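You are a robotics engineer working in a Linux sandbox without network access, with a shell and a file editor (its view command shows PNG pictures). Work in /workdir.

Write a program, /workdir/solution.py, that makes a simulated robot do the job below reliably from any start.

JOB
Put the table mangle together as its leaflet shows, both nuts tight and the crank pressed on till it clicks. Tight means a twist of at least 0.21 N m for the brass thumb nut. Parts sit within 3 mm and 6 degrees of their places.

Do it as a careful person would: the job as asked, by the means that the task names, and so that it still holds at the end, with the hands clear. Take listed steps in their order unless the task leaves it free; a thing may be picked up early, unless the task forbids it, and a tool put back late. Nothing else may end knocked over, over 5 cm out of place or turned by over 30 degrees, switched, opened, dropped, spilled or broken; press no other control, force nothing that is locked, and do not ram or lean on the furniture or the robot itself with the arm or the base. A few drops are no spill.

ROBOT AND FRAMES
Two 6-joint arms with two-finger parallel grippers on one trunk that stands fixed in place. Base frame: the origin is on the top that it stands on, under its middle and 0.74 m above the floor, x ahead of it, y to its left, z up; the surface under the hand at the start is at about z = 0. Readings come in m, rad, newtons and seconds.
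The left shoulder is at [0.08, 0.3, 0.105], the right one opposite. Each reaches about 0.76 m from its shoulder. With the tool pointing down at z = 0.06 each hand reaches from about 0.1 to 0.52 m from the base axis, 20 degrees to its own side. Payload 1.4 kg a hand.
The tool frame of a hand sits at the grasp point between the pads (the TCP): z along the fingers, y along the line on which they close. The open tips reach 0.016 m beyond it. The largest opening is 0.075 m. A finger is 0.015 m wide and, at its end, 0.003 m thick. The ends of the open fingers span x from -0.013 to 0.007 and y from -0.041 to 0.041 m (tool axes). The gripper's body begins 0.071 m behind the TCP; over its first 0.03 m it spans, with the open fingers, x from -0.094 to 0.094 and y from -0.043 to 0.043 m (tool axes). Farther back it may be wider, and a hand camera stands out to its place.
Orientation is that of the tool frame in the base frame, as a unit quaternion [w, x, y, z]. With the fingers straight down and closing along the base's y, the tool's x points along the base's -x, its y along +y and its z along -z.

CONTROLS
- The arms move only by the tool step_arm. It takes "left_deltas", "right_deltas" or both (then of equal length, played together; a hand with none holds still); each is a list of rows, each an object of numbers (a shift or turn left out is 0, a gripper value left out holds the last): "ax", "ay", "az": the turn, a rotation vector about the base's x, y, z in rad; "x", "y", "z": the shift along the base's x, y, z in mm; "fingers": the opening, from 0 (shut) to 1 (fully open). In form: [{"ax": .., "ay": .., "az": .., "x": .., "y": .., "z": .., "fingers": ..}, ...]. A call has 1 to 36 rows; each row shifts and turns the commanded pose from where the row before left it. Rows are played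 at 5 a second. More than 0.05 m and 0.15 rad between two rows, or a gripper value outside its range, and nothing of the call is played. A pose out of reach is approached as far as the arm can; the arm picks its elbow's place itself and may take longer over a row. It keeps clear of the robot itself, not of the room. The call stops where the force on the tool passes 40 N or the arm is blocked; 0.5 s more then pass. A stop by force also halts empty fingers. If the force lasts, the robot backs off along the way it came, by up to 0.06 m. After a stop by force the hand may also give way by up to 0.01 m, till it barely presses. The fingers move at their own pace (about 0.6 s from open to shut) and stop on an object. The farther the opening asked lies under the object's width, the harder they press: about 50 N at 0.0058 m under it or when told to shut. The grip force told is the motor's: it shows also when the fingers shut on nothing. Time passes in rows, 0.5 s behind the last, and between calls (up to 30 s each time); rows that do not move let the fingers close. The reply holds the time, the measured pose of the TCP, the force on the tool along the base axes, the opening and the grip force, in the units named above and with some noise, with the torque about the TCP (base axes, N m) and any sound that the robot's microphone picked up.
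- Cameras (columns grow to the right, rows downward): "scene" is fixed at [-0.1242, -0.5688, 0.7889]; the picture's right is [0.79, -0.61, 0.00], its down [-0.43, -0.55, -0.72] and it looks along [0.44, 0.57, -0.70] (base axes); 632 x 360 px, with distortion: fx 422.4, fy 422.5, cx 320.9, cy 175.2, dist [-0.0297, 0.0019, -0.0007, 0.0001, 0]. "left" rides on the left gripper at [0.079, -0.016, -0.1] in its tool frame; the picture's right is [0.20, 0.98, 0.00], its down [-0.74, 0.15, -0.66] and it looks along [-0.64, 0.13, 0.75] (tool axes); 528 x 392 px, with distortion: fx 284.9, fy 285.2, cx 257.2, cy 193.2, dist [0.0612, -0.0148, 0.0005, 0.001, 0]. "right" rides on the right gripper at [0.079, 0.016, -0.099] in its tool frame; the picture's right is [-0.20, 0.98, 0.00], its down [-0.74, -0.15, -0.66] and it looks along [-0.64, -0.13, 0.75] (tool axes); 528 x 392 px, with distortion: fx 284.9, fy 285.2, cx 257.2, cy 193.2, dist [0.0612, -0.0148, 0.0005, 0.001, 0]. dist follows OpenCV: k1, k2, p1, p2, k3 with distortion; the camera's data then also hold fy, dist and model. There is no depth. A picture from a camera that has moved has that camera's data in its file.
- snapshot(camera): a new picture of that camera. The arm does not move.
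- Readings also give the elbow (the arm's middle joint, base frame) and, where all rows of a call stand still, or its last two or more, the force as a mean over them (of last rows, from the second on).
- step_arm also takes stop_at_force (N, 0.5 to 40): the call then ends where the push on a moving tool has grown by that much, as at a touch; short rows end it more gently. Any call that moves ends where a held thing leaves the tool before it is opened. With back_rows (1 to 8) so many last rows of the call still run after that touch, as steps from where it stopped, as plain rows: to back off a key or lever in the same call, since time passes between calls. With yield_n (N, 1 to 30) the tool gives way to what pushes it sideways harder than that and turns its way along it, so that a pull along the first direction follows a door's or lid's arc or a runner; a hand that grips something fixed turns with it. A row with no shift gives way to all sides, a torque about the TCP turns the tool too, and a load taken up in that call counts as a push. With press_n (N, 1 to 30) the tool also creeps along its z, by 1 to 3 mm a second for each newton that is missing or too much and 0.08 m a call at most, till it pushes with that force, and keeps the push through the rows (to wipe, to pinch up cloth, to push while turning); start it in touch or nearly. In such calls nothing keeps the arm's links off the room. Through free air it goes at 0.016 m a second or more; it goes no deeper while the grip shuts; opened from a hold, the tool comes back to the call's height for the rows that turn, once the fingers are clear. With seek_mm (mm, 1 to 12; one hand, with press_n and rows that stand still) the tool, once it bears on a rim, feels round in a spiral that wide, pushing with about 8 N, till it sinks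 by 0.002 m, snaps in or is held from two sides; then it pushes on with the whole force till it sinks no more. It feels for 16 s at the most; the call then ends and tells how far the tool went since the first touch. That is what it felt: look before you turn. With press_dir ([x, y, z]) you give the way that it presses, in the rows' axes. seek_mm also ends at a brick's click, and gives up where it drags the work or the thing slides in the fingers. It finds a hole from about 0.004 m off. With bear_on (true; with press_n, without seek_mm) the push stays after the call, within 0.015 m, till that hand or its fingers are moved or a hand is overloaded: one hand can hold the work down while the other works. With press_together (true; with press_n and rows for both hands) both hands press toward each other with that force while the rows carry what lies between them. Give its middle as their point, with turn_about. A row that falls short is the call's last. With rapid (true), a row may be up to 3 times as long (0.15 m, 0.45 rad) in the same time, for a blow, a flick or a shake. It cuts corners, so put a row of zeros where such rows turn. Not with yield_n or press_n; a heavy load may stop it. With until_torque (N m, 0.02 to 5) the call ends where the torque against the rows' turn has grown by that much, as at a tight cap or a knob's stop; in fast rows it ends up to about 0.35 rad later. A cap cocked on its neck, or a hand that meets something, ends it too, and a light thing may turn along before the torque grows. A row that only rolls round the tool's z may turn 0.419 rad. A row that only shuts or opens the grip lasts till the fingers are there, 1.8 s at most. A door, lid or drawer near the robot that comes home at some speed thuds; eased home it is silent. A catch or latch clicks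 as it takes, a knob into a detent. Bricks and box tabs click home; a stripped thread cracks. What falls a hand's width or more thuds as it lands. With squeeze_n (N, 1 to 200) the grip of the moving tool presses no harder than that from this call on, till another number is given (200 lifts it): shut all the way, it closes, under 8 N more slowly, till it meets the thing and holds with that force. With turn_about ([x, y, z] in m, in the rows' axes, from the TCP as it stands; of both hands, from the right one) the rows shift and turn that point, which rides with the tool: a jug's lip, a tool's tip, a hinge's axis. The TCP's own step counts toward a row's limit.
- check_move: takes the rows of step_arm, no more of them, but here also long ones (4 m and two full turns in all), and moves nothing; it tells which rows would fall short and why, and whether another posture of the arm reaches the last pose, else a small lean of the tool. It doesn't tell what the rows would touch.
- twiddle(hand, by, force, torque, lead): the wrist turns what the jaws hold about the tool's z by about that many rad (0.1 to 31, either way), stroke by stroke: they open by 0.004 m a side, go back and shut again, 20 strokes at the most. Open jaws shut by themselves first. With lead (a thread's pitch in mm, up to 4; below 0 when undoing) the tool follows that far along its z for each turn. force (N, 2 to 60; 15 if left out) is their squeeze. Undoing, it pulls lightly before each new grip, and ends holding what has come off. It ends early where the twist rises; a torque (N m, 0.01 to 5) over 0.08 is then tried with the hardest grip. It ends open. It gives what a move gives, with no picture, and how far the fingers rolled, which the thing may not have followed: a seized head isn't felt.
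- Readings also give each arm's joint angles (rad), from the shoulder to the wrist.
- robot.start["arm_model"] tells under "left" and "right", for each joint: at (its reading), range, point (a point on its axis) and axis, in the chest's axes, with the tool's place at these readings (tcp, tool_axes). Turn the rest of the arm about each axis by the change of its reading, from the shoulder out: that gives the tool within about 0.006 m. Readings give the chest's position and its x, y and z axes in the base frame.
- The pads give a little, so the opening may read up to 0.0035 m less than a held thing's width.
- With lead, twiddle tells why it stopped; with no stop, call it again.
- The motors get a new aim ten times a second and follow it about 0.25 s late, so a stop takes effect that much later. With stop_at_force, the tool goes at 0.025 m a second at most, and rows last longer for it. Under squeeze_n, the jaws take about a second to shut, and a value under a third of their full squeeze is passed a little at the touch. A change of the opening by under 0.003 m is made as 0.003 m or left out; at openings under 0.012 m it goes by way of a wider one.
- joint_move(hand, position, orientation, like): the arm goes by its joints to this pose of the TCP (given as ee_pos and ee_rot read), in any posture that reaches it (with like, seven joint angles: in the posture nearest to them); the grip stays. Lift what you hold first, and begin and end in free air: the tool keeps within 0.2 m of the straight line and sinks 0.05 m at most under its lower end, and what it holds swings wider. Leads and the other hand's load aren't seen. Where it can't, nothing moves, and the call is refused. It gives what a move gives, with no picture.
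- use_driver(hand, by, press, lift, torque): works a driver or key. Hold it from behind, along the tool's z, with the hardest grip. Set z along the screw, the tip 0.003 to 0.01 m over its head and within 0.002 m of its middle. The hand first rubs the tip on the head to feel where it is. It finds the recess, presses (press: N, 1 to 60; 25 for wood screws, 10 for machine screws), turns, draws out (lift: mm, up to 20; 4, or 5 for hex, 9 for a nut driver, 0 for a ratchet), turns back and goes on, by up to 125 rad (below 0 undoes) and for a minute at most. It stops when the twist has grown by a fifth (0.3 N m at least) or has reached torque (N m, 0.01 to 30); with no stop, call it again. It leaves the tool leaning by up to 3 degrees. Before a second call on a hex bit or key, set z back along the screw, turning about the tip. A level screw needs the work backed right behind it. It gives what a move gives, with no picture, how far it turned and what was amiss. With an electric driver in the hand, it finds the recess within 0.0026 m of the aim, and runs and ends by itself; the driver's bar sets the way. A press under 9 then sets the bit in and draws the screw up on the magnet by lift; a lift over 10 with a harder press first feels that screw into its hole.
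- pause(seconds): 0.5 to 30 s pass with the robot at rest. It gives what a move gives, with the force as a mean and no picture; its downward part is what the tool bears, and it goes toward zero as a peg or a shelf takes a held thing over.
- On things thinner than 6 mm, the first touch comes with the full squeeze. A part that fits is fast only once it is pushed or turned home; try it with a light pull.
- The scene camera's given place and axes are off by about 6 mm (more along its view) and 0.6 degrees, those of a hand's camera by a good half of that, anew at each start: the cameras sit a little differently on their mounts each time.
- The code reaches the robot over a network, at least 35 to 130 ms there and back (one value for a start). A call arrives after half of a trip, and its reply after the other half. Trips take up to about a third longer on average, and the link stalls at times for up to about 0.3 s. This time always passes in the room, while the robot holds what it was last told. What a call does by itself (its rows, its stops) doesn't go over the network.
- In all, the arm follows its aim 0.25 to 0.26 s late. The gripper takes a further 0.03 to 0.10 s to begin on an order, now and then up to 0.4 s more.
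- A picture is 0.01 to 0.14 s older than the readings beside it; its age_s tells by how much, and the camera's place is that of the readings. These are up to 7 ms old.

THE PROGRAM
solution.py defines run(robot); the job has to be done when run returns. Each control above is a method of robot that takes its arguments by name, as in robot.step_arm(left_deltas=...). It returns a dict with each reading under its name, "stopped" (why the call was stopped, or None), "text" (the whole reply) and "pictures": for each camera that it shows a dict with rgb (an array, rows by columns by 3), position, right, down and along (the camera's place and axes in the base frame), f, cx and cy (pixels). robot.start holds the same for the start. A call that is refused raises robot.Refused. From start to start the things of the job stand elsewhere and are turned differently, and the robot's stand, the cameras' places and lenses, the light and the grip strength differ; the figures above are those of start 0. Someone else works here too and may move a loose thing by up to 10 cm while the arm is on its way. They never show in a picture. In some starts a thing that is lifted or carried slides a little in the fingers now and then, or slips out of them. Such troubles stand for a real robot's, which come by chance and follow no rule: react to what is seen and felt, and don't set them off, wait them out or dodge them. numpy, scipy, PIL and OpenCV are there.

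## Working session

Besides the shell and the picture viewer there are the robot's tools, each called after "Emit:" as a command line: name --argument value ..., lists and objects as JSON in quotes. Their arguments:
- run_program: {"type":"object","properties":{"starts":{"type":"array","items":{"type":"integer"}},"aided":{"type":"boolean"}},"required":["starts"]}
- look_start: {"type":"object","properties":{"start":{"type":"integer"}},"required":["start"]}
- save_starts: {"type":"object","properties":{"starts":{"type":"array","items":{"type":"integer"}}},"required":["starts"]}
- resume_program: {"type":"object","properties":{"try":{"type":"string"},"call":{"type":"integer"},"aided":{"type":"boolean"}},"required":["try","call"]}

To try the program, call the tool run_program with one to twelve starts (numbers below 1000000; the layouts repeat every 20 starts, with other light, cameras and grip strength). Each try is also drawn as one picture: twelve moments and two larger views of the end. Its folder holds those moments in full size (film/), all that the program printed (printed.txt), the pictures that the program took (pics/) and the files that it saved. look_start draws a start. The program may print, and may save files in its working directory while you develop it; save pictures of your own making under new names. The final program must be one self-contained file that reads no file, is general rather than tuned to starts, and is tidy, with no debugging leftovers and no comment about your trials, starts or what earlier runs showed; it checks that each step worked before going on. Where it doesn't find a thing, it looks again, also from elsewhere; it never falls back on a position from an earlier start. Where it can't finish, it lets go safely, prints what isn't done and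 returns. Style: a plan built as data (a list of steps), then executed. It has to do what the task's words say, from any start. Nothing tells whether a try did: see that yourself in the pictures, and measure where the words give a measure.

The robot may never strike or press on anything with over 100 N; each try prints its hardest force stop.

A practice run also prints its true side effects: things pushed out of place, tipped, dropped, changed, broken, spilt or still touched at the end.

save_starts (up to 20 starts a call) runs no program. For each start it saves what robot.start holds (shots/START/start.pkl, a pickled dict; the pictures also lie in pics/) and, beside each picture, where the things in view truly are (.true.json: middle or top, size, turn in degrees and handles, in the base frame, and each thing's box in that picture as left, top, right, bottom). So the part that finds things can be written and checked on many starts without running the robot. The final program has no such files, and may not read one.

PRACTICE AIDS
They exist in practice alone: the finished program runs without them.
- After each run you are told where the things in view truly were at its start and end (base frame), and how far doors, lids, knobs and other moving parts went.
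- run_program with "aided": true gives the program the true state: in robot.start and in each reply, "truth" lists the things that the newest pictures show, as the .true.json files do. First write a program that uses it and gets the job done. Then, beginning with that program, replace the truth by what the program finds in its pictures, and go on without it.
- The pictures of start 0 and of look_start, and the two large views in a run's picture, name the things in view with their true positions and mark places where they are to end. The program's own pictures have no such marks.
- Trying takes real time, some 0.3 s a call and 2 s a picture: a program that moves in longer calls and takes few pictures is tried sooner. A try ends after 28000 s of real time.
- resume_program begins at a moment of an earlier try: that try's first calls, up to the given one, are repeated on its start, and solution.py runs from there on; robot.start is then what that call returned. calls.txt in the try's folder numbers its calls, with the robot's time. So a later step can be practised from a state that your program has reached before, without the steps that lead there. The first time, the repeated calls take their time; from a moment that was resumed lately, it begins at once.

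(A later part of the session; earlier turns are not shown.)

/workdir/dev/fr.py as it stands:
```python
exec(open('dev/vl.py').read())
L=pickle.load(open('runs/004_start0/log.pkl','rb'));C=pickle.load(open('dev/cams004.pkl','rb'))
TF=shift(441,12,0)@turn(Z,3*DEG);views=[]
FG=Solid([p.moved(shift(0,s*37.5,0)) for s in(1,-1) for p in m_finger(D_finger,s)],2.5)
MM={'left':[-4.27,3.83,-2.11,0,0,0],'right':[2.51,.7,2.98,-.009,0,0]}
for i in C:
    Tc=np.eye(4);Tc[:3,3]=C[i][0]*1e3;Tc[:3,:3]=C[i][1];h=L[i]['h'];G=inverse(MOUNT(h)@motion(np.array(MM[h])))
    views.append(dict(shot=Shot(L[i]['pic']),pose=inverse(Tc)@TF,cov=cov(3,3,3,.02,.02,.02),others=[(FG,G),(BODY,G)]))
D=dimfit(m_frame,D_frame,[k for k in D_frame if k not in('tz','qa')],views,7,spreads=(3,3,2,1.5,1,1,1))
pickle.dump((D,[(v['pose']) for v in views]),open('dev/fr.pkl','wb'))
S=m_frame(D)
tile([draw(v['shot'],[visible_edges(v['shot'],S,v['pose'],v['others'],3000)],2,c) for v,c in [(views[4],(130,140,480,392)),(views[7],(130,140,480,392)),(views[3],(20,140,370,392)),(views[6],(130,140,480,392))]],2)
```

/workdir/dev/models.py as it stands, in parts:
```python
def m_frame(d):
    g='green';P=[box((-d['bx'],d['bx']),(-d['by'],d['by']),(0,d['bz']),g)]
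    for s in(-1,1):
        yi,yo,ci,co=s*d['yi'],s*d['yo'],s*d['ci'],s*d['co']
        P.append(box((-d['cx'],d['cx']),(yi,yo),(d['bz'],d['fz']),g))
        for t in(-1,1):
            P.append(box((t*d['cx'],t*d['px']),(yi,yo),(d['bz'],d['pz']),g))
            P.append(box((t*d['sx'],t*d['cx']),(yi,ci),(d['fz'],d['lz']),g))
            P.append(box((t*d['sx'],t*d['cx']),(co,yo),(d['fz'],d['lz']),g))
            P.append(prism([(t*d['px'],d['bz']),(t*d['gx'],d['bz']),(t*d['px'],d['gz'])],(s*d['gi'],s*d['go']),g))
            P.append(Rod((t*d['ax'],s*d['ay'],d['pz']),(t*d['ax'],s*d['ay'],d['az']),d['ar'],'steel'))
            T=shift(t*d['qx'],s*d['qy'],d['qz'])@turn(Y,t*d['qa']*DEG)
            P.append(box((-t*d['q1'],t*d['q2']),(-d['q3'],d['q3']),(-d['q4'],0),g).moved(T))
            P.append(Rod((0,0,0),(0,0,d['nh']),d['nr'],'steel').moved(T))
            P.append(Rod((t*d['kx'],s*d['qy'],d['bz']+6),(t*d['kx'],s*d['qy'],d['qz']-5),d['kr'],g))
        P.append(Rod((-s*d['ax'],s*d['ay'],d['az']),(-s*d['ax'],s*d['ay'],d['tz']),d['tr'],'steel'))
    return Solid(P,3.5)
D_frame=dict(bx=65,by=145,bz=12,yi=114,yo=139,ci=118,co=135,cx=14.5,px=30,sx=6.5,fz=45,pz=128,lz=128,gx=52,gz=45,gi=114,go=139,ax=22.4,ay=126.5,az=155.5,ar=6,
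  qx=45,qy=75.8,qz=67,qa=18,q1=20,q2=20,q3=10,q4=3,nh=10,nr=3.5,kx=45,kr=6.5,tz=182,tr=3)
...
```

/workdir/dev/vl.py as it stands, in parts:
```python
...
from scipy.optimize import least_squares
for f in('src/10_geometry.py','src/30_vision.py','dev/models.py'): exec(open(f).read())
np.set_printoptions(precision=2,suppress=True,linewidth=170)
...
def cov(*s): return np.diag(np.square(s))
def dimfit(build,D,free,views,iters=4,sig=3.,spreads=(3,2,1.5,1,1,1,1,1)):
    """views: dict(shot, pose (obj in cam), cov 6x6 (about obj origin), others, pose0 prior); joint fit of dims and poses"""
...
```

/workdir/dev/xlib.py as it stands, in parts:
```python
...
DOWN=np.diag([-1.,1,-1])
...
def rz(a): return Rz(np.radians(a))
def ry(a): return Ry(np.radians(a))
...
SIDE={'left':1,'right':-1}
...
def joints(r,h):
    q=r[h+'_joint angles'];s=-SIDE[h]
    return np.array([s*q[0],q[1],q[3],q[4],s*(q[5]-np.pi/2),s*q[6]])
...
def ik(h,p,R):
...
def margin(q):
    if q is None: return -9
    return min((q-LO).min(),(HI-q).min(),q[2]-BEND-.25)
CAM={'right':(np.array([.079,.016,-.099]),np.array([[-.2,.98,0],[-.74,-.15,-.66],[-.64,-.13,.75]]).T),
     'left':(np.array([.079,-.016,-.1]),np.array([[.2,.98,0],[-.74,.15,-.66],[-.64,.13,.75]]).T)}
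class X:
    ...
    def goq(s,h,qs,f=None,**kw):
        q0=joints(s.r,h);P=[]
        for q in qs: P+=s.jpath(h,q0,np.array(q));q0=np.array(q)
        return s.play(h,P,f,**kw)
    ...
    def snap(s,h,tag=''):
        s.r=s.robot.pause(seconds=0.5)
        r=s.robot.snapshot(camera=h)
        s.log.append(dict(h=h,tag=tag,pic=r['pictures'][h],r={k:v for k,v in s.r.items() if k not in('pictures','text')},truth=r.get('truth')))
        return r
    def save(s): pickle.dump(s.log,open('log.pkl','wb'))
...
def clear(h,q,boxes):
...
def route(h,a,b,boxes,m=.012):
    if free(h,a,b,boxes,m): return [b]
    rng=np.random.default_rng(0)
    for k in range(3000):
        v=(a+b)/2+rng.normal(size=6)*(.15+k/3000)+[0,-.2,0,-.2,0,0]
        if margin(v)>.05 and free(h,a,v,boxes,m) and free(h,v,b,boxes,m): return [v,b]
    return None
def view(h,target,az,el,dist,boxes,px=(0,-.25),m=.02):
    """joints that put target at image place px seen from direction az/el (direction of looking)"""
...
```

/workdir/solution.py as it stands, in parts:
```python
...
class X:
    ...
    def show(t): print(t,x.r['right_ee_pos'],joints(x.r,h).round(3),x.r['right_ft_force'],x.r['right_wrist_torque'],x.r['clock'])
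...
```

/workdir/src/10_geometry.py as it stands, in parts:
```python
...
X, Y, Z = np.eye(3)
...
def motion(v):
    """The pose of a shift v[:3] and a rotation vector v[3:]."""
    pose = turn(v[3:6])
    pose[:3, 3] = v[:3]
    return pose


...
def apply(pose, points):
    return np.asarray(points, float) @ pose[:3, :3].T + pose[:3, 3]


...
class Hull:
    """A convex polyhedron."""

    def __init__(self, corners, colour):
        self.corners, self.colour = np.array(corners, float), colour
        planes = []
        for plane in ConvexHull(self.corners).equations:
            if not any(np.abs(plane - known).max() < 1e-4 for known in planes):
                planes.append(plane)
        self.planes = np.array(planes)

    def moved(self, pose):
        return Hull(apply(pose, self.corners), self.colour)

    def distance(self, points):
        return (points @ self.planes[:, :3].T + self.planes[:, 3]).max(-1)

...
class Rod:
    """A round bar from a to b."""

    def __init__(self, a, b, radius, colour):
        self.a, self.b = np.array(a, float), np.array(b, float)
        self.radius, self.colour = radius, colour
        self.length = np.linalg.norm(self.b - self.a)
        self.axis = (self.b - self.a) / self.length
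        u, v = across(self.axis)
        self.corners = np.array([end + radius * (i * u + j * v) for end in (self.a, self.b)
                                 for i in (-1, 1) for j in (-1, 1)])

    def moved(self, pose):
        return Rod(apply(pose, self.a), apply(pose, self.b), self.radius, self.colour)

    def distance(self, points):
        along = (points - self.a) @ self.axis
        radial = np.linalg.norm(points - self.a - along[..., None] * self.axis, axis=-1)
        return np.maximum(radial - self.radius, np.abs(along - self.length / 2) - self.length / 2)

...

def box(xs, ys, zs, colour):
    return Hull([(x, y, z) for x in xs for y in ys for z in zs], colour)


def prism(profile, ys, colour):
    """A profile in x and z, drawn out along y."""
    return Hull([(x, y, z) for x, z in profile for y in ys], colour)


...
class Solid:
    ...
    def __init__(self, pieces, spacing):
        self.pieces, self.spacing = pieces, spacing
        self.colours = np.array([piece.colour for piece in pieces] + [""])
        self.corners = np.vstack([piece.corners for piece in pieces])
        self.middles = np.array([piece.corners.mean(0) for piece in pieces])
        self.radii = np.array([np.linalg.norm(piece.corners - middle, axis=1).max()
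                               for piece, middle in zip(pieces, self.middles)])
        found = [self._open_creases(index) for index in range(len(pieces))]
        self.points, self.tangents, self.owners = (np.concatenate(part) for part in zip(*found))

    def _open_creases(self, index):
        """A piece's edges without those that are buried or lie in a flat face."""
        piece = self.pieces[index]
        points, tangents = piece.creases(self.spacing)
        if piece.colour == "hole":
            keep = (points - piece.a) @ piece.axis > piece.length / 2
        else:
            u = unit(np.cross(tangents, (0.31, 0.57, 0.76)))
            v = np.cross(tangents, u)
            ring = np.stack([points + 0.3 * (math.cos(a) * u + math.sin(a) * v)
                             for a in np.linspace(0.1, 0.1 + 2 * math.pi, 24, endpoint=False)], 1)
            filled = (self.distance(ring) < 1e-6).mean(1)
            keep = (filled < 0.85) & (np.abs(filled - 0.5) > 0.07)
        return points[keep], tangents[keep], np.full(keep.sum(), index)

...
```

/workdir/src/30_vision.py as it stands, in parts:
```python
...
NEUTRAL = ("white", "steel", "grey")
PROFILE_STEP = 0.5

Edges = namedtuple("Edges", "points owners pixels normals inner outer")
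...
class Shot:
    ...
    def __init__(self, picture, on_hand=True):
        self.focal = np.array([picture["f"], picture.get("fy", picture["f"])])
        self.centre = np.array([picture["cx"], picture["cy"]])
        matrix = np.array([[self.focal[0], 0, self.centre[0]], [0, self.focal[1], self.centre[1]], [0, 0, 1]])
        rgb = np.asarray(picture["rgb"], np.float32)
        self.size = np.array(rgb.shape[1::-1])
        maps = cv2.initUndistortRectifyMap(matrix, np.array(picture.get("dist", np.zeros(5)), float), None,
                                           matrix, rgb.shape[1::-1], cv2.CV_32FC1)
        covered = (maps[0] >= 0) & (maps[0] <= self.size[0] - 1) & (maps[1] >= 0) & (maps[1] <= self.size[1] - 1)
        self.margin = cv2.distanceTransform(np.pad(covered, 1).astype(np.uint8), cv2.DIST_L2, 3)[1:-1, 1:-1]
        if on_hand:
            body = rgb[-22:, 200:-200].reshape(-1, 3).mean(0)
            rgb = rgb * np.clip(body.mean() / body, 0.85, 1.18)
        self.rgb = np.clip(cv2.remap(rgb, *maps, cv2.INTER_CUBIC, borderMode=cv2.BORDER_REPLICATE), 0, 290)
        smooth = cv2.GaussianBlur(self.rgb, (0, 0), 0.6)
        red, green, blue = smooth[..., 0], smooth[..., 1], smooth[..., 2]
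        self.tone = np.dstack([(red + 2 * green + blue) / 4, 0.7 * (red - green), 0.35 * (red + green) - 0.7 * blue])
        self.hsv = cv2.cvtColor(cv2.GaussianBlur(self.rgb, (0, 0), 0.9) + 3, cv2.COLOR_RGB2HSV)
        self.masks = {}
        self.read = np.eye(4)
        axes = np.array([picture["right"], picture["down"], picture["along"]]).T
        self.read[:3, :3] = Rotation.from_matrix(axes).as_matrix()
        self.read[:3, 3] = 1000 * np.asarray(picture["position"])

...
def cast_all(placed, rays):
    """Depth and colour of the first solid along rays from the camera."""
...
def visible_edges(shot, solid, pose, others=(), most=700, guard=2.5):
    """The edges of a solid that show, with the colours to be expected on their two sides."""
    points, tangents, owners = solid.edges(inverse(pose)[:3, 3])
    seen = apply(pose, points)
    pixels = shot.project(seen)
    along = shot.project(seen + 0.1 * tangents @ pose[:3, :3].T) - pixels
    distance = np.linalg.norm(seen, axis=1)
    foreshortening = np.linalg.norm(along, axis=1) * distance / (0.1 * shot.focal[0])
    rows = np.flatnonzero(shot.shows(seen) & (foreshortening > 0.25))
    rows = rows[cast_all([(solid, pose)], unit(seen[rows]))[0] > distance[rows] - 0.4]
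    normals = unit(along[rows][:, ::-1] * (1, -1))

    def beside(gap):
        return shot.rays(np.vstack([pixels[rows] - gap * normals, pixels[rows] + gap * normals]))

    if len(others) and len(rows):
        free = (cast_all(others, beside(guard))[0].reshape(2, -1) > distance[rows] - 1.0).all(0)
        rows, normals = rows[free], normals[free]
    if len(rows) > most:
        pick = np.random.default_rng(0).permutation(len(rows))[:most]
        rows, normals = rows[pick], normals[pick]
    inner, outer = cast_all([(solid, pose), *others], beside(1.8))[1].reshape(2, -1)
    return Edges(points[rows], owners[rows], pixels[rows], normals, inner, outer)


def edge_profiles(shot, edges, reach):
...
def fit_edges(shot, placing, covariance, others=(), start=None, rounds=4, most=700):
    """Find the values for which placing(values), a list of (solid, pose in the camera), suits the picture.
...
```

View /workdir/v/a.png

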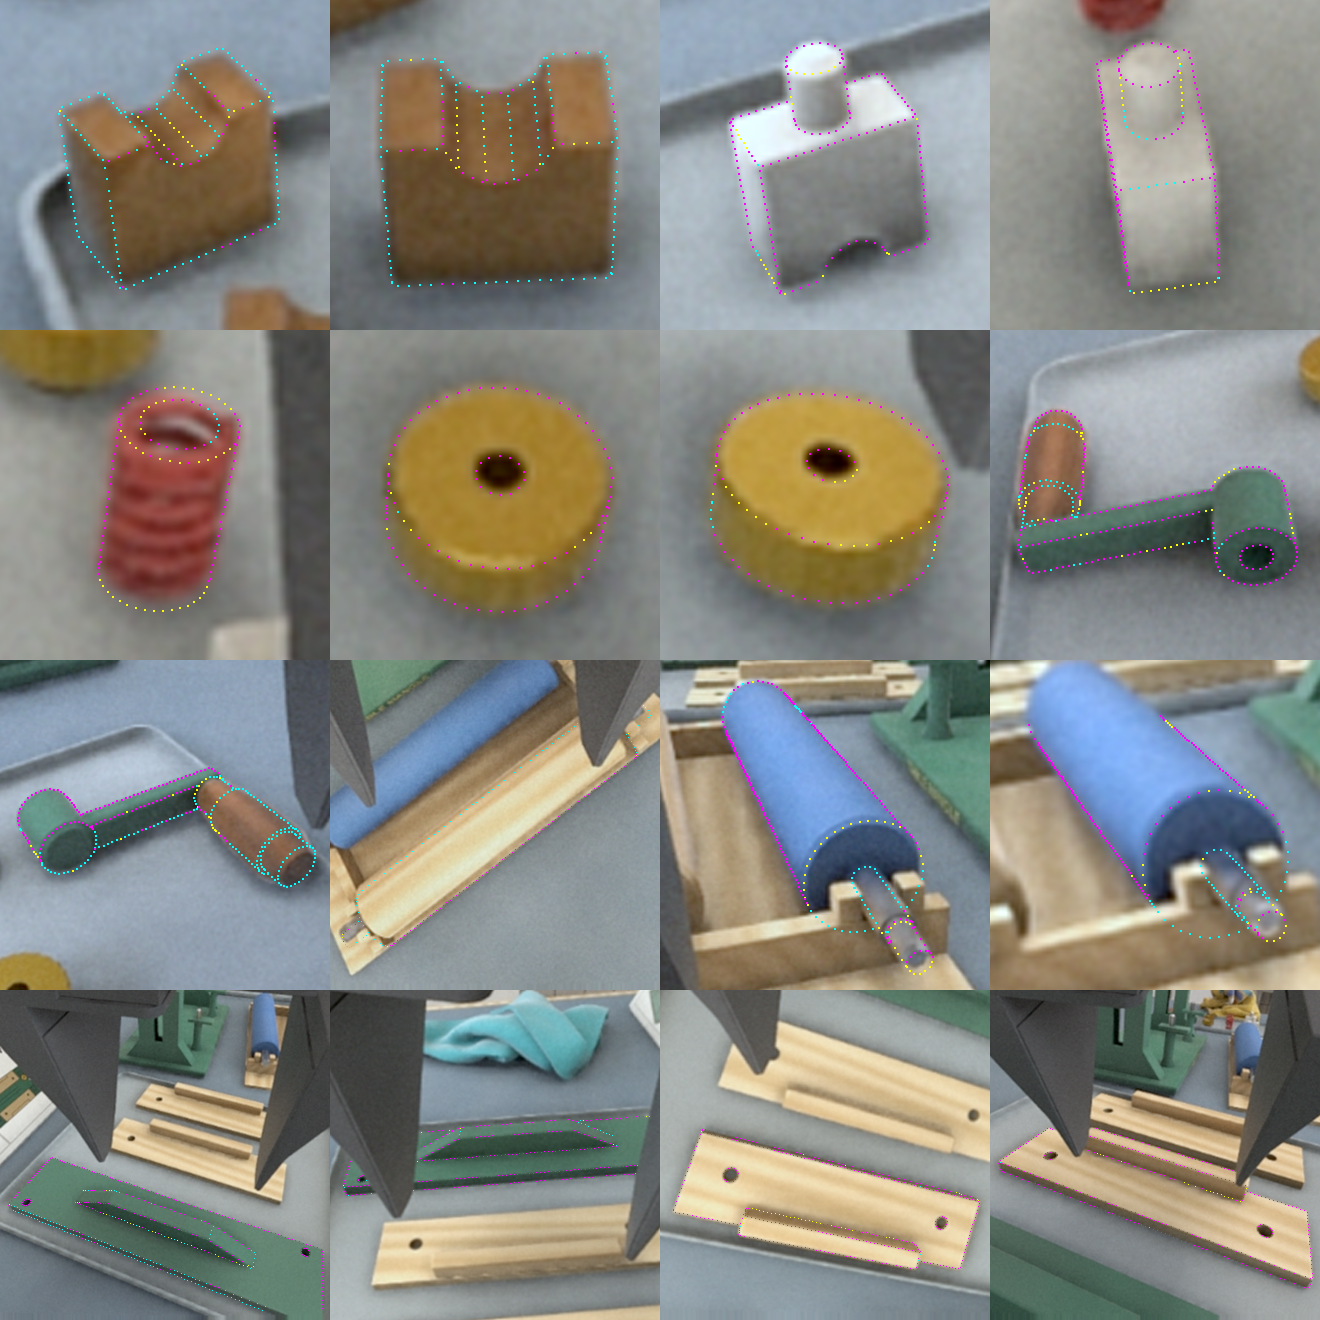

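```bash
cd /workdir; python3 - <<'E'
s=open('src/10_geometry.py').read()
s=s.replace('''    """A round bar from a to b."""

    def __init__(self, a, b, radius, colour):
        self.a, self.b = np.array(a, float), np.array(b, float)
        self.radius, self.colour = radius, colour''','''    """A round bar from a to b; a blended one has no rims that show."""

    def __init__(self, a, b, radius, colour, blended=False):
        self.a, self.b = np.array(a, float), np.array(b, float)
        self.radius, self.colour, self.blended = radius, colour, blended''')
s=s.replace("return Rod(apply(pose, self.a), apply(pose, self.b), self.radius, self.colour)","return Rod(apply(pose, self.a), apply(pose, self.b), self.radius, self.colour, self.blended)")
s=s.replace('''    """A convex polyhedron."""

    def __init__(self, corners, colour):
        self.corners, self.colour = np.array(corners, float), colour''','''    """A convex polyhedron; a blended one has no edges that show."""

    def __init__(self, corners, colour, blended=False):
        self.corners, self.colour, self.blended = np.array(corners, float), colour, blended''')
s=s.replace("return Hull(apply(pose, self.corners), self.colour)","return Hull(apply(pose, self.corners), self.colour, self.blended)")
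s=s.replace('''def box(xs, ys, zs, colour):
    return Hull([(x, y, z) for x in xs for y in ys for z in zs], colour)''','''def box(xs, ys, zs, colour, blended=False):
    return Hull([(x, y, z) for x in xs for y in ys for z in zs], colour, blended)''')
s=s.replace('''        if piece.colour == "hole":
            keep''','''        if piece.blended:
            keep = np.zeros(len(points), bool)
        elif piece.colour == "hole":
            keep''')
s=s.replace("keep = (filled < 0.85) & (np.abs(filled - 0.5) > 0.07)","keep = (filled < 0.8) & (np.abs(filled - 0.5) > 0.1)")
s=s.replace("filled = (self.distance(ring) < 1e-6).mean(1)","filled = (self.distance(ring) < 0.02).mean(1)")
open('src/10_geometry.py','w').write(s)
s=open('src/30_vision.py').read()
s=s.replace('''    inner, outer = cast_all([(solid, pose), *others], beside(1.8))[1].reshape(2, -1)
    return Edges(points[rows], owners[rows], pixels[rows], normals, inner, outer)''','''    inner, outer = cast_all([(solid, pose), *others], beside(1.8))[1].reshape(2, -1)
    real = (inner != outer) | ~solid.blended[owners[rows]]
    rows = rows[real]
    return Edges(points[rows], owners[rows], pixels[rows], normals[real], inner[real], outer[real])''')
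s=s.replace("rgb = rgb * np.clip(body.mean() / body, 0.85, 1.18)","rgb = rgb * np.clip(body.mean() * GRIPPER_TINT / body, 0.85, 1.18)")
s=s.replace('PROFILE_STEP = 0.5','GRIPPER_TINT = np.array([1.03, 1.0, 0.97])\nPROFILE_STEP = 0.5')
open('src/30_vision.py','w').write(s)
s=open('src/10_geometry.py').read()
s=s.replace('''        self.corners = np.vstack([piece.corners''','''        self.blended = np.array([piece.blended for piece in pieces])
        self.corners = np.vstack([piece.corners''')
open('src/10_geometry.py','w').write(s)
s=open('dev/models.py').read()
s=s.replace("g='green';P=[box((-d['bx'],d['bx']),(-d['by'],d['by']),(0,d['bz']),g)]","""g='green';r=d['br'];a,b=d['bx']-r,d['by']-r;P=[box((-a,a),(-b,b),(0,d['bz']),g,True)]
    for s in(-1,1): P+=[Rod((s*a,-b,d['bz']-r),(s*a,b,d['bz']-r),r,g,True),Rod((-a,s*b,d['bz']-r),(a,s*b,d['bz']-r),r,g,True)]""")
s=s.replace("P.append(Rod((t*d['kx'],s*d['qy'],d['bz']+6),(t*d['kx'],s*d['qy'],d['qz']-5),d['kr'],g))","P.append(Rod((t*d['kx'],s*d['qy'],d['bz']),(t*d['kx'],s*d['qy'],d['qz']-d['q4']),d['kr'],g,True))")
s=s.replace("P.append(prism([(t*d['px'],d['bz']),(t*d['gx'],d['bz']),(t*d['px'],d['gz'])],(s*d['gi'],s*d['go']),g))","P.append(prism([(t*d['px'],d['bz']),(t*d['gx'],d['bz']),(t*d['px'],d['gz'])],(yi,yo),g))")
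s=s.replace("(d['fz'],d['lz'])","(d['fz'],d['pz'])")
s+='''
D_frame.update(br=4,bx=77.5,by=145,bz=13,yi=112.5,yo=135.6,ci=115.7,co=132.3,cx=14.2,px=30.6,sx=6.6,fz=49,pz=122.7,gx=55.7,gz=47,ax=22.5,ay=124,az=156,ar=6.1,qx=48.4,qy=75,qz=66.5,q1=16.5,q2=24,q3=8.8,q4=4,nh=12.5,nr=3.5,kx=48,kr=6.9,tr=2.9)
'''
open('dev/models.py','w').write(s)
s=open('dev/fr.py').read()
s=s.replace("k not in('tz','qa')","k not in('tz','qa','ay','lz','gi','go')").replace("D=dimfit(","for v in views:\n    S=m_frame(D_frame);T0=v['pose'];f=fit_edges(v['shot'],lambda x:[(S,T0@motion(x))],cov(3,3,3,.01,.01,.01),v['others'],most=1500);v['pose']=T0@motion(f.values)\nD=dimfit(").replace("spreads=(3,3,2,1.5,1,1,1)","spreads=(2,1.5,1,1,1,1,1)")
open('dev/fr.py','w').write(s)
E
python3 dev/fr.py
cat > dev/e4.py <<'E'
def run(robot):
    x=X(robot)
    T={t['name']:t for t in robot.start['truth']}
    f=T['mangle frame'];F=np.array([*f['centre'][:2],0]);Rf=rz(f['yaw']+90);y0=F[1];x0=F[0]
    boxes=[(F+Rf@[0,s*.125,.091],Rf,np.array([.035,.015,.091])) for s in(-1,1)]+[(F+[0,0,.04],Rf,np.array([.075,.145,.04])),
      (np.array([x0-.19,y0,.03]),rz(0),np.array([.3,.6,.03])),(np.array([x0+.18,y0+.46,.12]),ry(20),np.array([.04,.22,.14])),(np.array([x0-.09,y0-.57,.05]),rz(0),np.array([.14,.14,.06])),(np.array([0,0,.4]),rz(0),np.array([.08,.08,.4]))]
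    rng=np.random.default_rng(int(y0*1e3)%1000);home=np.array([0,0,1.3,1.4,0,0])
    x.goq('right',route('right',joints(x.r,'right'),home,boxes,.0));x.goq('left',route('left',joints(x.r,'left'),home+[.5,0,0,0,0,0],boxes,.0))
    for h in('right','left'):
        for g in(1,.6,.3):
            x.r=robot.step_arm(**{h+'_deltas':[{'fingers':g}]});x.snap(h,'fing')
        x.r=robot.step_arm(**{h+'_deltas':[{'fingers':1}]})
        n=0
        for k in range(20000):
            t=F+Rf@[rng.uniform(-.03,.03),rng.uniform(-.13,.13),rng.uniform(.04,.14)]
            R=rz(rng.uniform(-180,180))@ry(rng.uniform(0,50))@rz(rng.uniform(-180,180))@DOWN
            c,C=CAM[h];p=t-R@C@np.array([0,-.15,1])*rng.uniform(.17,.32)-R@c;q=ik(h,p,R)
            if margin(q)<.06 or clear(h,q,boxes)<.022: continue
            r=route(h,joints(x.r,h),q,boxes,.015)
            if r is None: continue
            x.goq(h,r);x.snap(h,'frame');x.log[-1]['from']=r[-2] if len(r)>1 else None;n+=1
            if n==16: break
        x.goq(h,route(h,joints(x.r,h),home+[.5*SIDE[h],0,0,0,0,0],boxes,.0))
    if abs(y0-.012)<.002:
        p=np.array([.33,-.09,.25]);x.goq('right',[ik('right',p,rz(37)@ry(-22)@DOWN)])
        q0=joints(x.r,'right')
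        q=view('left',p+[0,0,.06],-85,5,.30,boxes,px=(0,-.35));print(q)
        x.goq('left',route('left',joints(x.r,'left'),q,boxes))
        for b in(-2,-.9,.65,2):
            q0[5]=b;x.goq('right',[q0]);x.snap('left','grip')
    x.log[0]['frame']=f
    x.save()
E
cat dev/xlib.py dev/e4.py > solution.py
```

```text
Traceback (most recent call last):
  File "/workdir/dev/fr.py", line 8, in <module>
    views.append(dict(shot=Shot(L[i]['pic']),pose=inverse(Tc)@TF,cov=cov(3,3,3,.02,.02,.02),others=[(FG,G),(BODY,G)]))
                           ~~~~^^^^^^^^^^^^^
  File "<string>", line 53, in __init__
cv2.error: OpenCV(4.12.0) /io/opencv/modules/imgproc/src/color.simd_helpers.hpp:94: error: (-2:Unspecified error) in function 'cv::impl::{anonymous}::CvtHelper<VScn, VDcn, VDepth, sizePolicy>::CvtHelper(cv::InputArray, cv::OutputArray, int) [with VScn = cv::impl::{anonymous}::Set<3, 4>; VDcn = cv::impl::{anonymous}::Set<3>; VDepth = cv::impl::{anonymous}::Set<0, 5>; cv::impl::{anonymous}::SizePolicy sizePolicy = cv::impl::<unnamed>::NONE; cv::InputArray = const cv::_InputArray&; cv::OutputArray = const cv::_OutputArray&]'
> Unsupported depth of input image:
>     'VDepth::contains(depth)'
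> where
>     'depth' is 6 (CV_64F)
```

Emit:
run_program --starts '[0,2,5,9]' --aided true

```text
start 0: the program ran to its end; ended at 166 s after 134 calls; force stops 0; side effects: none; picture: runs/006_start0/film.png
truly, at the start (base frame, m): mangle frame middle [0.441, 0.012, 0.091], turned -87.0 degrees; bronze bearing middle [0.236, -0.321, 0.016], turned -101.0 degrees; pressure block middle [0.295, -0.297, 0.023], turned -82.0 degrees; coil spring middle [0.349, -0.29, 0.017], turned -82.0 degrees; bronze bearing middle [0.223, -0.271, 0.016], turned 109.0 degrees; pressure block middle [0.305, -0.368, 0.023], turned -82.0 degrees; coil spring middle [0.358, -0.361, 0.017], turned -82.0 degrees; wooden roller middle [0.212, -0.027, 0.032], turned 7.0 degrees; rubber roller middle [0.289, -0.029, 0.032], turned 7.0 degrees; feed board middle [0.326, 0.315, 0.015], turned -2.0 degrees; feed board middle [0.323, 0.235, 0.015], turned -2.0 degrees; top beam middle [0.33, 0.407, 0.02], turned -2.0 degrees; brass thumb nut middle [0.4, -0.283, 0.012], turned -82.0 degrees; brass thumb nut middle [0.41, -0.354, 0.012], turned -82.0 degrees; mangle crank middle [0.473, -0.309, 0.015], turned 7.0 degrees; small parts tray middle [0.364, -0.324, 0.006], turned -82.0 degrees
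truly, at the end (base frame, m): mangle frame middle [0.441, 0.012, 0.091], turned -87.0 degrees; bronze bearing middle [0.236, -0.321, 0.016], turned -101.0 degrees; pressure block middle [0.295, -0.297, 0.023], turned -82.0 degrees; coil spring middle [0.349, -0.29, 0.017], turned -82.0 degrees; bronze bearing middle [0.223, -0.271, 0.016], turned 109.0 degrees; pressure block middle [0.305, -0.368, 0.023], turned -82.0 degrees; coil spring middle [0.358, -0.361, 0.017], turned -82.0 degrees; wooden roller middle [0.212, -0.027, 0.032], turned 7.0 degrees; rubber roller middle [0.289, -0.029, 0.032], turned 7.0 degrees; feed board middle [0.326, 0.315, 0.015], turned -2.0 degrees; feed board middle [0.323, 0.235, 0.015], turned -2.0 degrees; top beam middle [0.33, 0.407, 0.02], turned -2.0 degrees; brass thumb nut middle [0.4, -0.283, 0.012], turned -82.0 degrees; brass thumb nut middle [0.41, -0.354, 0.012], turned -82.0 degrees; mangle crank middle [0.473, -0.309, 0.015], turned 7.0 degrees; roller rest middle [0.251, -0.023, 0.018], turned -83.0 degrees
0.4] None [2.7, -1.7, 3.5] 68.0
left go [ 0.3234 -0.0462  0.1744] err mm [-0.9  1.1  4.4] deg [-0.4  0.1 -0.1] None [-0.2, 0.3, -0.1] 79.2
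left go [0.2854 0.0357 0.1876] err mm [ 0.9 -0.  -3.9] deg [0.6 0.2 0.1] None [0.3, -2.7, 3.0] 83.3
left go [0.3712 0.0072 0.2009] err mm [ 0.1 -0.   1.4] deg [-0.1  0.2  0.6] None [-3.8, 5.0, -5.5] 87.4
left go [ 0.3612 -0.0211  0.2263] err mm [-0.3 -0.4 -2.7] deg [ 0.2 -0.  -0.6] None [-2.3, -0.1, -0.9] 90.9
left go [0.3117 0.0499 0.1675] err mm [ 1.2 -0.4  2. ] deg [-1.   0.3  0.5] None [2.5, -4.1, 3.3] 94.6
left go [0.3039 0.0613 0.1312] err mm [-0.4  0.6 -0.6] deg [0.5 0.  0.2] None [1.3, -2.7, 0.9] 96.8
left go [0.4222 0.0787 0.141 ] err mm [-1.4  1.8  1.8] deg [-0.1 -0.5 -0. ] None [-4.1, 3.0, -1.7] 99.5
left go [0.4185 0.0615 0.2333] err mm [ 1.7 -1.6  3.2] deg [ 0.1 -1.6 -0.2] None [0.2, -0.3, -0.6] 107.3
left go [0.3782 0.1204 0.2872] err mm [ 0.9  0.7 -2.8] deg [0.2 0.9 0.7] None [1.9, -1.7, 2.0] 109.5
left go [0.3147 0.0539 0.1883] err mm [-1.7  0.1  0.1] deg [-0.2  0.5  0.1] None [1.1, -2.2, 2.8] 113.5
left go [0.3522 0.0569 0.15  ] err mm [-1.3  2.2 -0.6] deg [-0.  -0.3  0.3] None [-0.1, 1.1, -0.4] 117.8
left go [ 0.3442 -0.0279  0.1674] err mm [-0.3  1.2 -4.1] deg [ 1.7  0.1 -0.6] None [-1.1, 2.5, -2.1] 120.5
left go [0.3651 0.0129 0.1423] err mm [ 0.1 -4.3  3.4] deg [-0.6 -1.2  0.3] None [-2.6, 2.6, -2.1] 123.4
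left go [ 0.3946 -0.0021  0.1765] err mm [ 0.2  0.5 -0.6] deg [-0.1  0.8  0.6] None [-4.4, 4.3, -3.8] 125.9
left go [0.403  0.2929 0.1212] err mm [ 1.5 -0.9 -0.2] deg [ 0.6 -0.4 -0.3] None [2.2, 0.5, 0.9] 130.6
left go [ 0.4093 -0.0599  0.2281] err mm [-1.1  1.2  2.7] deg [ 0.2 -0.5  0.1] None [-0.1, 0.9, -1.1] 137.3
left go [0.3259 0.4453 0.2562] err mm [ 2.4 -1.  -2.6] deg [-0.2 -0.3  0.5] None [1.6, 0.2, 2.8] 142.0
right go [ 0.33 -0.09  0.25] err mm [-0.9  1.6 -0.7] deg [-0.  -0.  -0.1] None [-2.8, -3.1, -4.3] 144.6
[-0.6535 -0.6619  2.0004  0.5513  0.4791  1.4163]
left go [0.2827 0.0814 0.3458] err mm [-0.7  4.3  0.2] deg [-0.3  0.2  0.9] None [1.0, 0.9, 2.8] 149.6
right go [ 0.3997 -0.0851  0.2728] err mm [ 1.2  0.7 -1.2] deg [-0.2 -0.1 -0.4] None [-3.1, -2.6, -3.8] 153.3
right go [ 0.3631 -0.1069  0.2557] err mm [0.5 0.7 0.4] deg [-0.1 -0.2  0.6] None [-2.5, -2.6, -1.3] 156.8
right go [ 0.3198 -0.0633  0.2522] err mm [ 0.2 -0.9 -0.7] deg [-0.1  0.2  0.2] None [-3.2, -1.3, -4.0] 161.1
right go [ 0.3504 -0.0221  0.2721] err mm [ 0.4 -1.   0.7] deg [ 0.   0.  -0.4] None [0.4, -0.1, 0.8] 165.0

start 2: the program ran to its end; ended at 158 s after 120 calls; force stops 0; side effects: none; picture: runs/006_start2/film.png
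truly, at the start (base frame, m): mangle frame middle [0.434, 0.007, 0.091], turned -91.0 degrees; bronze bearing middle [0.238, -0.443, 0.012], turned 8.0 degrees; pressure block middle [0.319, -0.255, 0.023], turned -94.0 degrees; coil spring middle [0.373, -0.259, 0.017], turned -94.0 degrees; bronze bearing middle [0.256, -0.323, 0.016], turned -94.0 degrees; pressure block middle [0.314, -0.327, 0.023], turned -94.0 degrees; coil spring middle [0.368, -0.33, 0.017], turned -94.0 degrees; wooden roller middle [0.214, -0.017, 0.032], turned 6.0 degrees; rubber roller middle [0.291, -0.02, 0.032], turned 6.0 degrees; feed board middle [0.317, 0.31, 0.015], turned 5.0 degrees; feed board middle [0.325, 0.23, 0.015], turned 5.0 degrees; top beam middle [0.309, 0.401, 0.02], turned 5.0 degrees; brass thumb nut middle [0.425, -0.262, 0.012], turned -94.0 degrees; brass thumb nut middle [0.42, -0.334, 0.012], turned -94.0 degrees; mangle crank middle [0.49, -0.302, 0.015], turned -5.0 degrees; small parts tray middle [0.381, -0.295, 0.006], turned -94.0 degrees
truly, at the end (base frame, m): mangle frame middle [0.434, 0.007, 0.091], turned -91.0 degrees; bronze bearing middle [0.238, -0.443, 0.012], turned 8.0 degrees; pressure block middle [0.319, -0.255, 0.023], turned -94.0 degrees; coil spring middle [0.373, -0.259, 0.017], turned -94.0 degrees; bronze bearing middle [0.256, -0.323, 0.016], turned -94.0 degrees; pressure block middle [0.314, -0.327, 0.023], turned -94.0 degrees; coil spring middle [0.368, -0.33, 0.017], turned -94.0 degrees; wooden roller middle [0.214, -0.017, 0.032], turned 6.0 degrees; rubber roller middle [0.291, -0.02, 0.032], turned 6.0 degrees; feed board middle [0.317, 0.31, 0.015], turned 5.0 degrees; feed board middle [0.325, 0.23, 0.015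], turned 5.0 degrees; top beam middle [0.309, 0.401, 0.02], turned 5.0 degrees; brass thumb nut middle [0.425, -0.262, 0.012], turned -94.0 degrees; brass thumb nut middle [0.42, -0.334, 0.012], turned -94.0 degrees; mangle crank middle [0.49, -0.302, 0.015], turned -5.0 degrees; yellow t-shirt middle [0.383, -0.551, 0.032], its own corners (two of the hem, then the upper outer ends) [[0.304, -0.555, 0.001], [0.376, -0.547, 0.001], [0.432, -0.649, 0.001], [0.328, -0.474, 0.001]], the middle of its top edge [0.467, -0.573, 0.005], 21% lying open
07 0.1932] err mm [1.2 0.1 0.7] deg [ 0.2  0.4 -0.3] None [-4.6, -5.2, -4.2] 56.8
right go [0.3572 0.0472 0.1672] err mm [ 1.4  1.4 -2.5] deg [-1.1 -0.2  0.4] None [1.7, 1.1, 1.3] 59.3
right go [ 0.3512 -0.1039  0.1596] err mm [ 1.5  1.1 -1.7] deg [ 0.6  0.6 -0.3] None [1.6, 2.1, 1.6] 62.0
right go [0.4086 0.042  0.1721] err mm [-2.9 -0.6  5.1] deg [-0.1  0.4  0.1] None [-3.5, -3.8, -2.2] 68.2
right go [ 0.3551 -0.1572  0.2048] err mm [1.8 0.7 1.1] deg [-0.2 -0.7  0.6] None [-2.0, -0.1, -1.7] 72.9
right go [ 0.3773 -0.1741  0.1432] err mm [ 0.4 -0.6 -1.7] deg [-0.2  0.5 -0.7] None [2.8, 2.0, 1.9] 76.0
right go [ 0.3259 -0.4453  0.2562] err mm [ 1.3  0.5 -0.2] deg [ 0.1 -0.4  0.8] None [-1.9, 1.6, -3.3] 81.0
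left go [0.2706 0.0177 0.1283] err mm [-0.5  0.2  4.8] deg [-0.4 -0.1  0. ] None [2.0, -2.8, 2.4] 91.8
left go [0.3826 0.0187 0.1549] err mm [-1.4  0.4 -1.1] deg [ 0.3 -0.5 -0.1] None [-3.7, 2.8, -3.1] 95.3
left go [0.3987 0.0376 0.1679] err mm [ 0.   0.2 -2.2] deg [0.7 0.9 0.3] None [4.0, -2.0, 1.7] 97.8
left go [0.3806 0.1608 0.2102] err mm [ 0.7 -2.8  2.7] deg [-0.7 -0.1 -1.1] None [0.9, -0.2, 2.4] 101.9
left go [ 0.4033 -0.0032  0.1578] err mm [-0.3  2.7 -2.2] deg [ 0.2  0.1 -0.1] None [-5.0, 4.8, -3.6] 104.8
left go [0.3115 0.0292 0.2156] err mm [ 0.4 -0.6  1.6] deg [ 0.1  0.4 -0.3] None [0.6, -0.3, 0.1] 111.2
left go [0.4111 0.0087 0.1647] err mm [-0.   2.   1.6] deg [-0.6  0.5  0.5] None [-4.4, 3.5, -2.7] 116.2
left go [ 0.3028 -0.0546  0.1677] err mm [ 2.1 -1.  -2.3] deg [ 0.2  0.9 -0.2] None [-0.7, 1.8, -1.7] 120.3
left go [ 0.3798 -0.0648  0.2005] err mm [-1.3 -1.1  0. ] deg [ 0.4 -0.8  0.5] None [-4.4, 1.5, -3.0] 124.0
left go [ 0.3932 -0.0193  0.2311] err mm [-0.4 -0.2  0. ] deg [-0.4  0.6 -0.8] None [3.6, -2.2, 3.2] 126.6
left go [ 0.3318 -0.0203  0.2013] err mm [1.6 0.4 2.2] deg [-1.3  0.3  0.2] None [1.9, -4.7, 2.3] 132.0
left go [0.3501 0.1169 0.2492] err mm [ 2.4 -1.4  0.7] deg [ 0.3 -0.8  0. ] None [0.2, -1.2, 1.2] 134.5
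left go [0.3816 0.2326 0.1906] err mm [-1.2  1.9  0. ] deg [ 0.7  0.4 -0.4] None [1.4, -0.4, 1.8] 137.5
left go [0.287  0.0545 0.183 ] err mm [-0.8 -0.  -0.9] deg [ 0.4 -0.5 -0. ] None [0.8, 2.1, -2.1] 141.8
left go [ 0.4105 -0.003   0.1833] err mm [-0.1  2.6  1. ] deg [-0.2  0.5  0.4] None [2.0, -1.7, -0.1] 148.3
left go [0.4667 0.0188 0.1343] err mm [-1.9 -2.5  3.2] deg [-0.  -0.8 -0.2] None [-2.9, 2.9, -2.0] 151.0
left go [0.3259 0.4453 0.2562] err mm [ 2.9 -0.1 -2.9] deg [ 0.7 -0.7 -0.7] None [3.1, 1.3, 4.2] 158.0

start 5: the program ran to its end; ended at 154 s after 120 calls; force stops 0; side effects: none; picture: runs/006_start5/film.png
truly, at the start (base frame, m): mangle frame middle [0.446, 0.106, 0.091], turned -89.0 degrees; bronze bearing middle [0.265, -0.242, 0.016], turned 8.0 degrees; pressure block middle [0.325, -0.209, 0.023], turned -91.0 degrees; coil spring middle [0.379, -0.209, 0.017], turned -91.0 degrees; bronze bearing middle [0.161, -0.303, 0.012], turned 120.0 degrees; pressure block middle [0.324, -0.281, 0.023], turned -91.0 degrees; coil spring middle [0.378, -0.281, 0.017], turned -91.0 degrees; wooden roller middle [0.232, 0.049, 0.032], turned 0.0 degrees; rubber roller middle [0.308, 0.038, 0.032], turned 0.0 degrees; feed board middle [0.319, 0.417, 0.015], turned -3.0 degrees; feed board middle [0.315, 0.337, 0.015], turned -3.0 degrees; top beam middle [0.323, 0.509, 0.02], turned -3.0 degrees; brass thumb nut middle [0.431, -0.21, 0.012], turned -91.0 degrees; brass thumb nut middle [0.43, -0.282, 0.012], turned -91.0 degrees; mangle crank middle [0.499, -0.246, 0.015], turned -2.0 degrees; small parts tray middle [0.389, -0.245, 0.006], turned -91.0 degrees
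truly, at the end (base frame, m): mangle frame middle [0.446, 0.106, 0.091], turned -89.0 degrees; bronze bearing middle [0.265, -0.242, 0.016], turned 8.0 degrees; pressure block middle [0.325, -0.209, 0.023], turned -91.0 degrees; coil spring middle [0.379, -0.209, 0.017], turned -91.0 degrees; bronze bearing middle [0.161, -0.303, 0.012], turned 120.0 degrees; pressure block middle [0.324, -0.281, 0.023], turned -91.0 degrees; coil spring middle [0.378, -0.281, 0.017], turned -91.0 degrees; wooden roller middle [0.232, 0.049, 0.032], turned 0.0 degrees; rubber roller middle [0.308, 0.038, 0.032], turned 0.0 degrees; feed board middle [0.319, 0.417, 0.015], turned -3.0 degrees; feed board middle [0.315, 0.337, 0.015], turned -3.0 degrees; top beam middle [0.323, 0.509, 0.02], turned -3.0 degrees; brass thumb nut middle [0.431, -0.21, 0.012], turned -91.0 degrees; brass thumb nut middle [0.43, -0.282, 0.012], turned -91.0 degrees; mangle crank middle [0.499, -0.246, 0.015], turned -2.0 degrees; yellow t-shirt middle [0.383, -0.451, 0.032], its own corners (two of the hem, then the upper outer ends) [[0.304, -0.455, 0.001], [0.376, -0.447, 0.001], [0.432, -0.549, 0.001], [0.328, -0.374, 0.001]], the middle of its top edge [0.467, -0.473, 0.005], 21% lying open
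[0.4209 0.0492 0.1435] err mm [ 0.9 -1.3  1.2] deg [ 0.7  0.3 -0.7] None [-2.6, -6.2, -2.3] 59.2
right go [0.3681 0.0831 0.1458] err mm [-0.9  0.8 -0.3] deg [-0.1 -0.3  0.7] None [1.9, 1.5, 1.4] 65.2
right go [0.3037 0.0158 0.1341] err mm [ 2.5  1.4 -2.7] deg [ 0.2  0.3 -0.8] None [-0.3, -0.6, -0.1] 68.5
right go [ 0.3919 -0.1184  0.1999] err mm [-1.5 -1.3  1.4] deg [ 0.1 -0.3  0.2] None [1.7, 1.4, 2.5] 72.4
right go [0.3709 0.0174 0.182 ] err mm [ 0.8 -3.7  0.8] deg [-0.2 -0.4 -0.1] None [-4.8, -2.5, -3.5] 78.0
right go [ 0.4012 -0.0901  0.1605] err mm [ 1.1  1.9 -1.2] deg [ 0.4  0.3 -0.8] None [3.3, 3.5, 1.3] 84.1
right go [ 0.3259 -0.4453  0.2562] err mm [ 0.7 -0.8 -1.4] deg [-0.3  0.8  0.8] None [4.1, -0.6, 2.6] 89.8
left go [0.3186 0.239  0.1979] err mm [ 0.2  0.9 -0.3] deg [0.2 0.6 0.9] None [3.0, 0.7, 2.6] 99.4
left go [0.3849 0.0739 0.2628] err mm [-1.  -0.4 -0.1] deg [-0.1 -0.8 -0.5] None [-1.3, 1.5, -1.9] 103.4
left go [0.4345 0.0392 0.1629] err mm [ 0.2 -1.   2.7] deg [ 0.3 -0.4 -0.6] None [-2.0, -0.1, 0.2] 105.9
left go [0.3233 0.1982 0.2333] err mm [ 0.1  0.1 -2.5] deg [0.  0.9 0.7] None [1.5, -2.1, 3.9] 109.2
left go [ 0.3346 -0.0207  0.1951] err mm [-1.3  3.9  1.2] deg [-0.   0.  -0.1] None [-2.9, 3.1, -3.1] 112.2
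left go [0.3448 0.2772 0.1948] err mm [ 4.2 -2.8  0.5] deg [-0.  -0.3  0.2] None [2.9, 0.1, 3.7] 115.7
left go [0.3514 0.0409 0.1971] err mm [-3.1  1.7  0.3] deg [-0.2 -0.2 -0.1] None [-1.7, 2.2, -1.7] 119.4
left go [ 0.338  -0.0094  0.2393] err mm [1.6 0.2 0.7] deg [ 0.4 -0.4  0.4] None [-4.5, 3.3, -4.3] 121.6
left go [0.394  0.0861 0.1576] err mm [-0.3 -1.7  0.2] deg [-0.2  0.   0.4] None [-1.4, 2.4, -1.1] 127.5
left go [0.4057 0.1123 0.2367] err mm [-1.4  1.2 -3.6] deg [-0.1  0.  -0. ] None [-0.7, 0.7, -2.1] 129.7
left go [0.2897 0.2077 0.1774] err mm [ 1.4 -1.6  2.5] deg [ 1.   0.4 -0.5] None [1.0, -1.5, 2.2] 133.4
left go [0.3296 0.0932 0.1359] err mm [-0.3  0.3  1.3] deg [-1.5  0.   0.1] None [0.4, 0.1, 2.2] 136.1
left go [0.3266 0.1029 0.2113] err mm [ 0.2  0.1 -2.1] deg [ 1.2 -0.7 -1. ] None [-1.8, 0.5, -3.7] 138.9
left go [0.3082 0.2915 0.1811] err mm [-0.7 -0.9 -0.4] deg [-0.3  1.1  0.4] None [1.2, 0.2, 2.9] 141.8
left go [0.3605 0.2913 0.1617] err mm [-1.5  0.7 -0.7] deg [ 0.3 -0.7 -0.2] None [0.0, 1.1, -0.4] 144.3
left go [0.4054 0.1068 0.21  ] err mm [2.6 1.6 0.8] deg [ 0.2 -0.3  0.4] None [-4.1, -0.8, -1.8] 149.7
left go [0.3259 0.4453 0.2562] err mm [ 2.1 -2.  -1.9] deg [-0.7  0.5 -0.1] None [-3.0, -2.6, -5.7] 153.5

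start 9: the program ran to its end; ended at 148 s after 120 calls; force stops 0; side effects: none; picture: runs/006_start9/film.png
truly, at the start (base frame, m): mangle frame middle [0.452, 0.024, 0.091], turned -87.0 degrees; bronze bearing middle [0.225, -0.352, 0.016], turned 129.0 degrees; pressure block middle [0.286, -0.313, 0.023], turned -86.0 degrees; coil spring middle [0.34, -0.309, 0.017], turned -86.0 degrees; bronze bearing middle [0.127, -0.43, 0.012], turned -131.0 degrees; pressure block middle [0.291, -0.385, 0.023], turned -86.0 degrees; coil spring middle [0.344, -0.381, 0.017], turned -86.0 degrees; wooden roller middle [0.211, 0.005, 0.032], turned 13.0 degrees; rubber roller middle [0.288, 0.011, 0.032], turned 13.0 degrees; feed board middle [0.301, 0.352, 0.015], turned 5.0 degrees; feed board middle [0.309, 0.272, 0.015], turned 5.0 degrees; top beam middle [0.293, 0.444, 0.02], turned 5.0 degrees; brass thumb nut middle [0.392, -0.306, 0.012], turned -86.0 degrees; brass thumb nut middle [0.396, -0.378, 0.012], turned -86.0 degrees; mangle crank middle [0.462, -0.337, 0.015], turned 3.0 degrees; small parts tray middle [0.352, -0.345, 0.006], turned -86.0 degrees
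truly, at the end (base frame, m): mangle frame middle [0.452, 0.024, 0.091], turned -87.0 degrees; bronze bearing middle [0.225, -0.352, 0.016], turned 129.0 degrees; pressure block middle [0.286, -0.313, 0.023], turned -86.0 degrees; coil spring middle [0.34, -0.309, 0.017], turned -86.0 degrees; bronze bearing middle [0.127, -0.43, 0.012], turned -131.0 degrees; pressure block middle [0.291, -0.385, 0.023], turned -86.0 degrees; coil spring middle [0.344, -0.381, 0.017], turned -86.0 degrees; wooden roller middle [0.211, 0.005, 0.032], turned 13.0 degrees; rubber roller middle [0.288, 0.011, 0.032], turned 13.0 degrees; feed board middle [0.301, 0.352, 0.015], turned 5.0 degrees; feed board middle [0.309, 0.272, 0.015], turned 5.0 degrees; top beam middle [0.293, 0.444, 0.02], turned 5.0 degrees; brass thumb nut middle [0.392, -0.306, 0.012], turned -86.0 degrees; brass thumb nut middle [0.396, -0.378, 0.012], turned -86.0 degrees; mangle crank middle [0.462, -0.337, 0.015], turned 3.0 degrees; yellow t-shirt middle [0.383, -0.551, 0.032], its own corners (two of the hem, then the upper outer ends) [[0.304, -0.555, 0.001], [0.376, -0.547, 0.001], [0.432, -0.649, 0.001], [0.328, -0.474, 0.001]], the middle of its top edge [0.467, -0.573, 0.005], 21% lying open
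4 0.0267 0.139 ] err mm [-3.2  3.9  2.1] deg [ 0.1 -0.2  0.3] None [4.2, 5.1, 2.0] 49.4
right go [ 0.329  -0.0227  0.1328] err mm [ 1.4 -1.8  0.6] deg [ 0.5 -0.5 -0. ] None [-2.5, -5.2, -3.0] 52.2
right go [0.3377 0.0096 0.1157] err mm [ 1.2 -1.6  0.2] deg [-0.4  0.3 -0.3] None [-2.5, -6.9, -3.1] 54.7
right go [ 0.419  -0.0005  0.1888] err mm [-0.3  1.8 -2.8] deg [-0.7  1.  -0.6] None [-2.0, -1.2, -1.7] 61.9
right go [ 0.353  -0.1271  0.1877] err mm [0.7 0.9 6.1] deg [-0.8 -0.5  0.5] None [2.5, 1.8, 1.3] 67.9
right go [0.3325 0.1337 0.2176] err mm [-1.5 -1.7 -0.3] deg [ 0.2  0.6 -0.2] None [2.7, 2.1, 3.6] 71.5
right go [ 0.3259 -0.4453  0.2562] err mm [ 4.2  0.7 -1. ] deg [-0.1 -0.6 -0.3] None [0.2, 1.6, 0.1] 77.0
left go [0.3486 0.202  0.1926] err mm [-1.2  2.5  1.2] deg [-0.1  0.1  0.5] None [-1.6, -1.0, -1.5] 88.9
left go [0.3717 0.0746 0.1475] err mm [-2.8 -1.4  0.7] deg [-0.   0.  -0.7] None [-2.0, 1.8, -1.0] 93.7
left go [ 0.4083 -0.0272  0.1617] err mm [ 0.2  5.2 -0.9] deg [-0.1  0.8  0.4] None [0.2, -0.9, 0.5] 96.2
left go [0.3472 0.0501 0.14  ] err mm [ 5.4 -5.9  0.7] deg [ 0.  -0.2  0.2] None [0.3, -2.3, 1.2] 98.5
left go [0.3374 0.1052 0.1678] err mm [-3.6  0.1 -0.6] deg [ 0.1  0.2 -0.4] None [0.0, -0.5, -1.3] 101.0
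left go [0.3282 0.1473 0.1827] err mm [ 0.2  1.8 -2.1] deg [ 0.6 -0.4  0.4] None [-1.9, 1.3, -1.7] 103.8
left go [0.3512 0.1031 0.2132] err mm [-1.5  1.5  4.1] deg [ 0.1 -0.4 -0.3] None [-2.5, 0.6, -3.9] 107.1
left go [0.4407 0.0035 0.166 ] err mm [-2.  -1.9 -1.7] deg [0.1 0.1 0. ] None [-7.0, 2.7, -4.0] 109.6
left go [0.404  0.0671 0.129 ] err mm [ 2.7 -0.2  3.7] deg [-1.1 -0.9  0. ] None [-1.9, 3.2, -1.4] 113.5
left go [0.2784 0.2105 0.1676] err mm [-0.9 -0.1 -2.1] deg [ 0.1 -0.3  0.6] None [1.1, -0.1, 1.7] 118.6
left go [0.4295 0.2606 0.1893] err mm [-1.2 -1.2  0.1] deg [-0.  -0.5 -0.2] None [-3.2, -2.1, -2.2] 122.4
left go [0.337  0.0137 0.2115] err mm [ 1.7 -0.1  0.3] deg [-0.4 -0.3  0. ] None [-4.1, 3.8, -4.7] 127.9
left go [0.4317 0.0603 0.1419] err mm [-1.1  1.2  2.5] deg [-0.7 -0.2  0.4] None [0.5, -1.0, 2.0] 133.5
left go [0.3455 0.0999 0.1901] err mm [ 2.4 -1.3 -1.4] deg [ 0.1 -0.4 -1.2] None [2.0, -1.6, 2.8] 138.8
left go [0.3655 0.0752 0.139 ] err mm [-1.   0.9  1.7] deg [-0.7  0.3  0.5] None [2.7, -2.0, 2.3] 141.9
left go [0.3105 0.0979 0.1661] err mm [ 1.9 -2.7 -2. ] deg [-0.3 -0.1  0.3] None [2.6, -3.0, 1.6] 144.5
left go [0.3259 0.4453 0.2562] err mm [-0.2  2.  -3.6] deg [ 0.5  0.5 -0. ] None [0.1, -0.8, -0.8] 148.2
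```

```bash
cd /workdir; ls runs
```

```text
002_start1
003_start0
004_start0
005_start0
006_start0
006_start2
006_start5
006_start9
```

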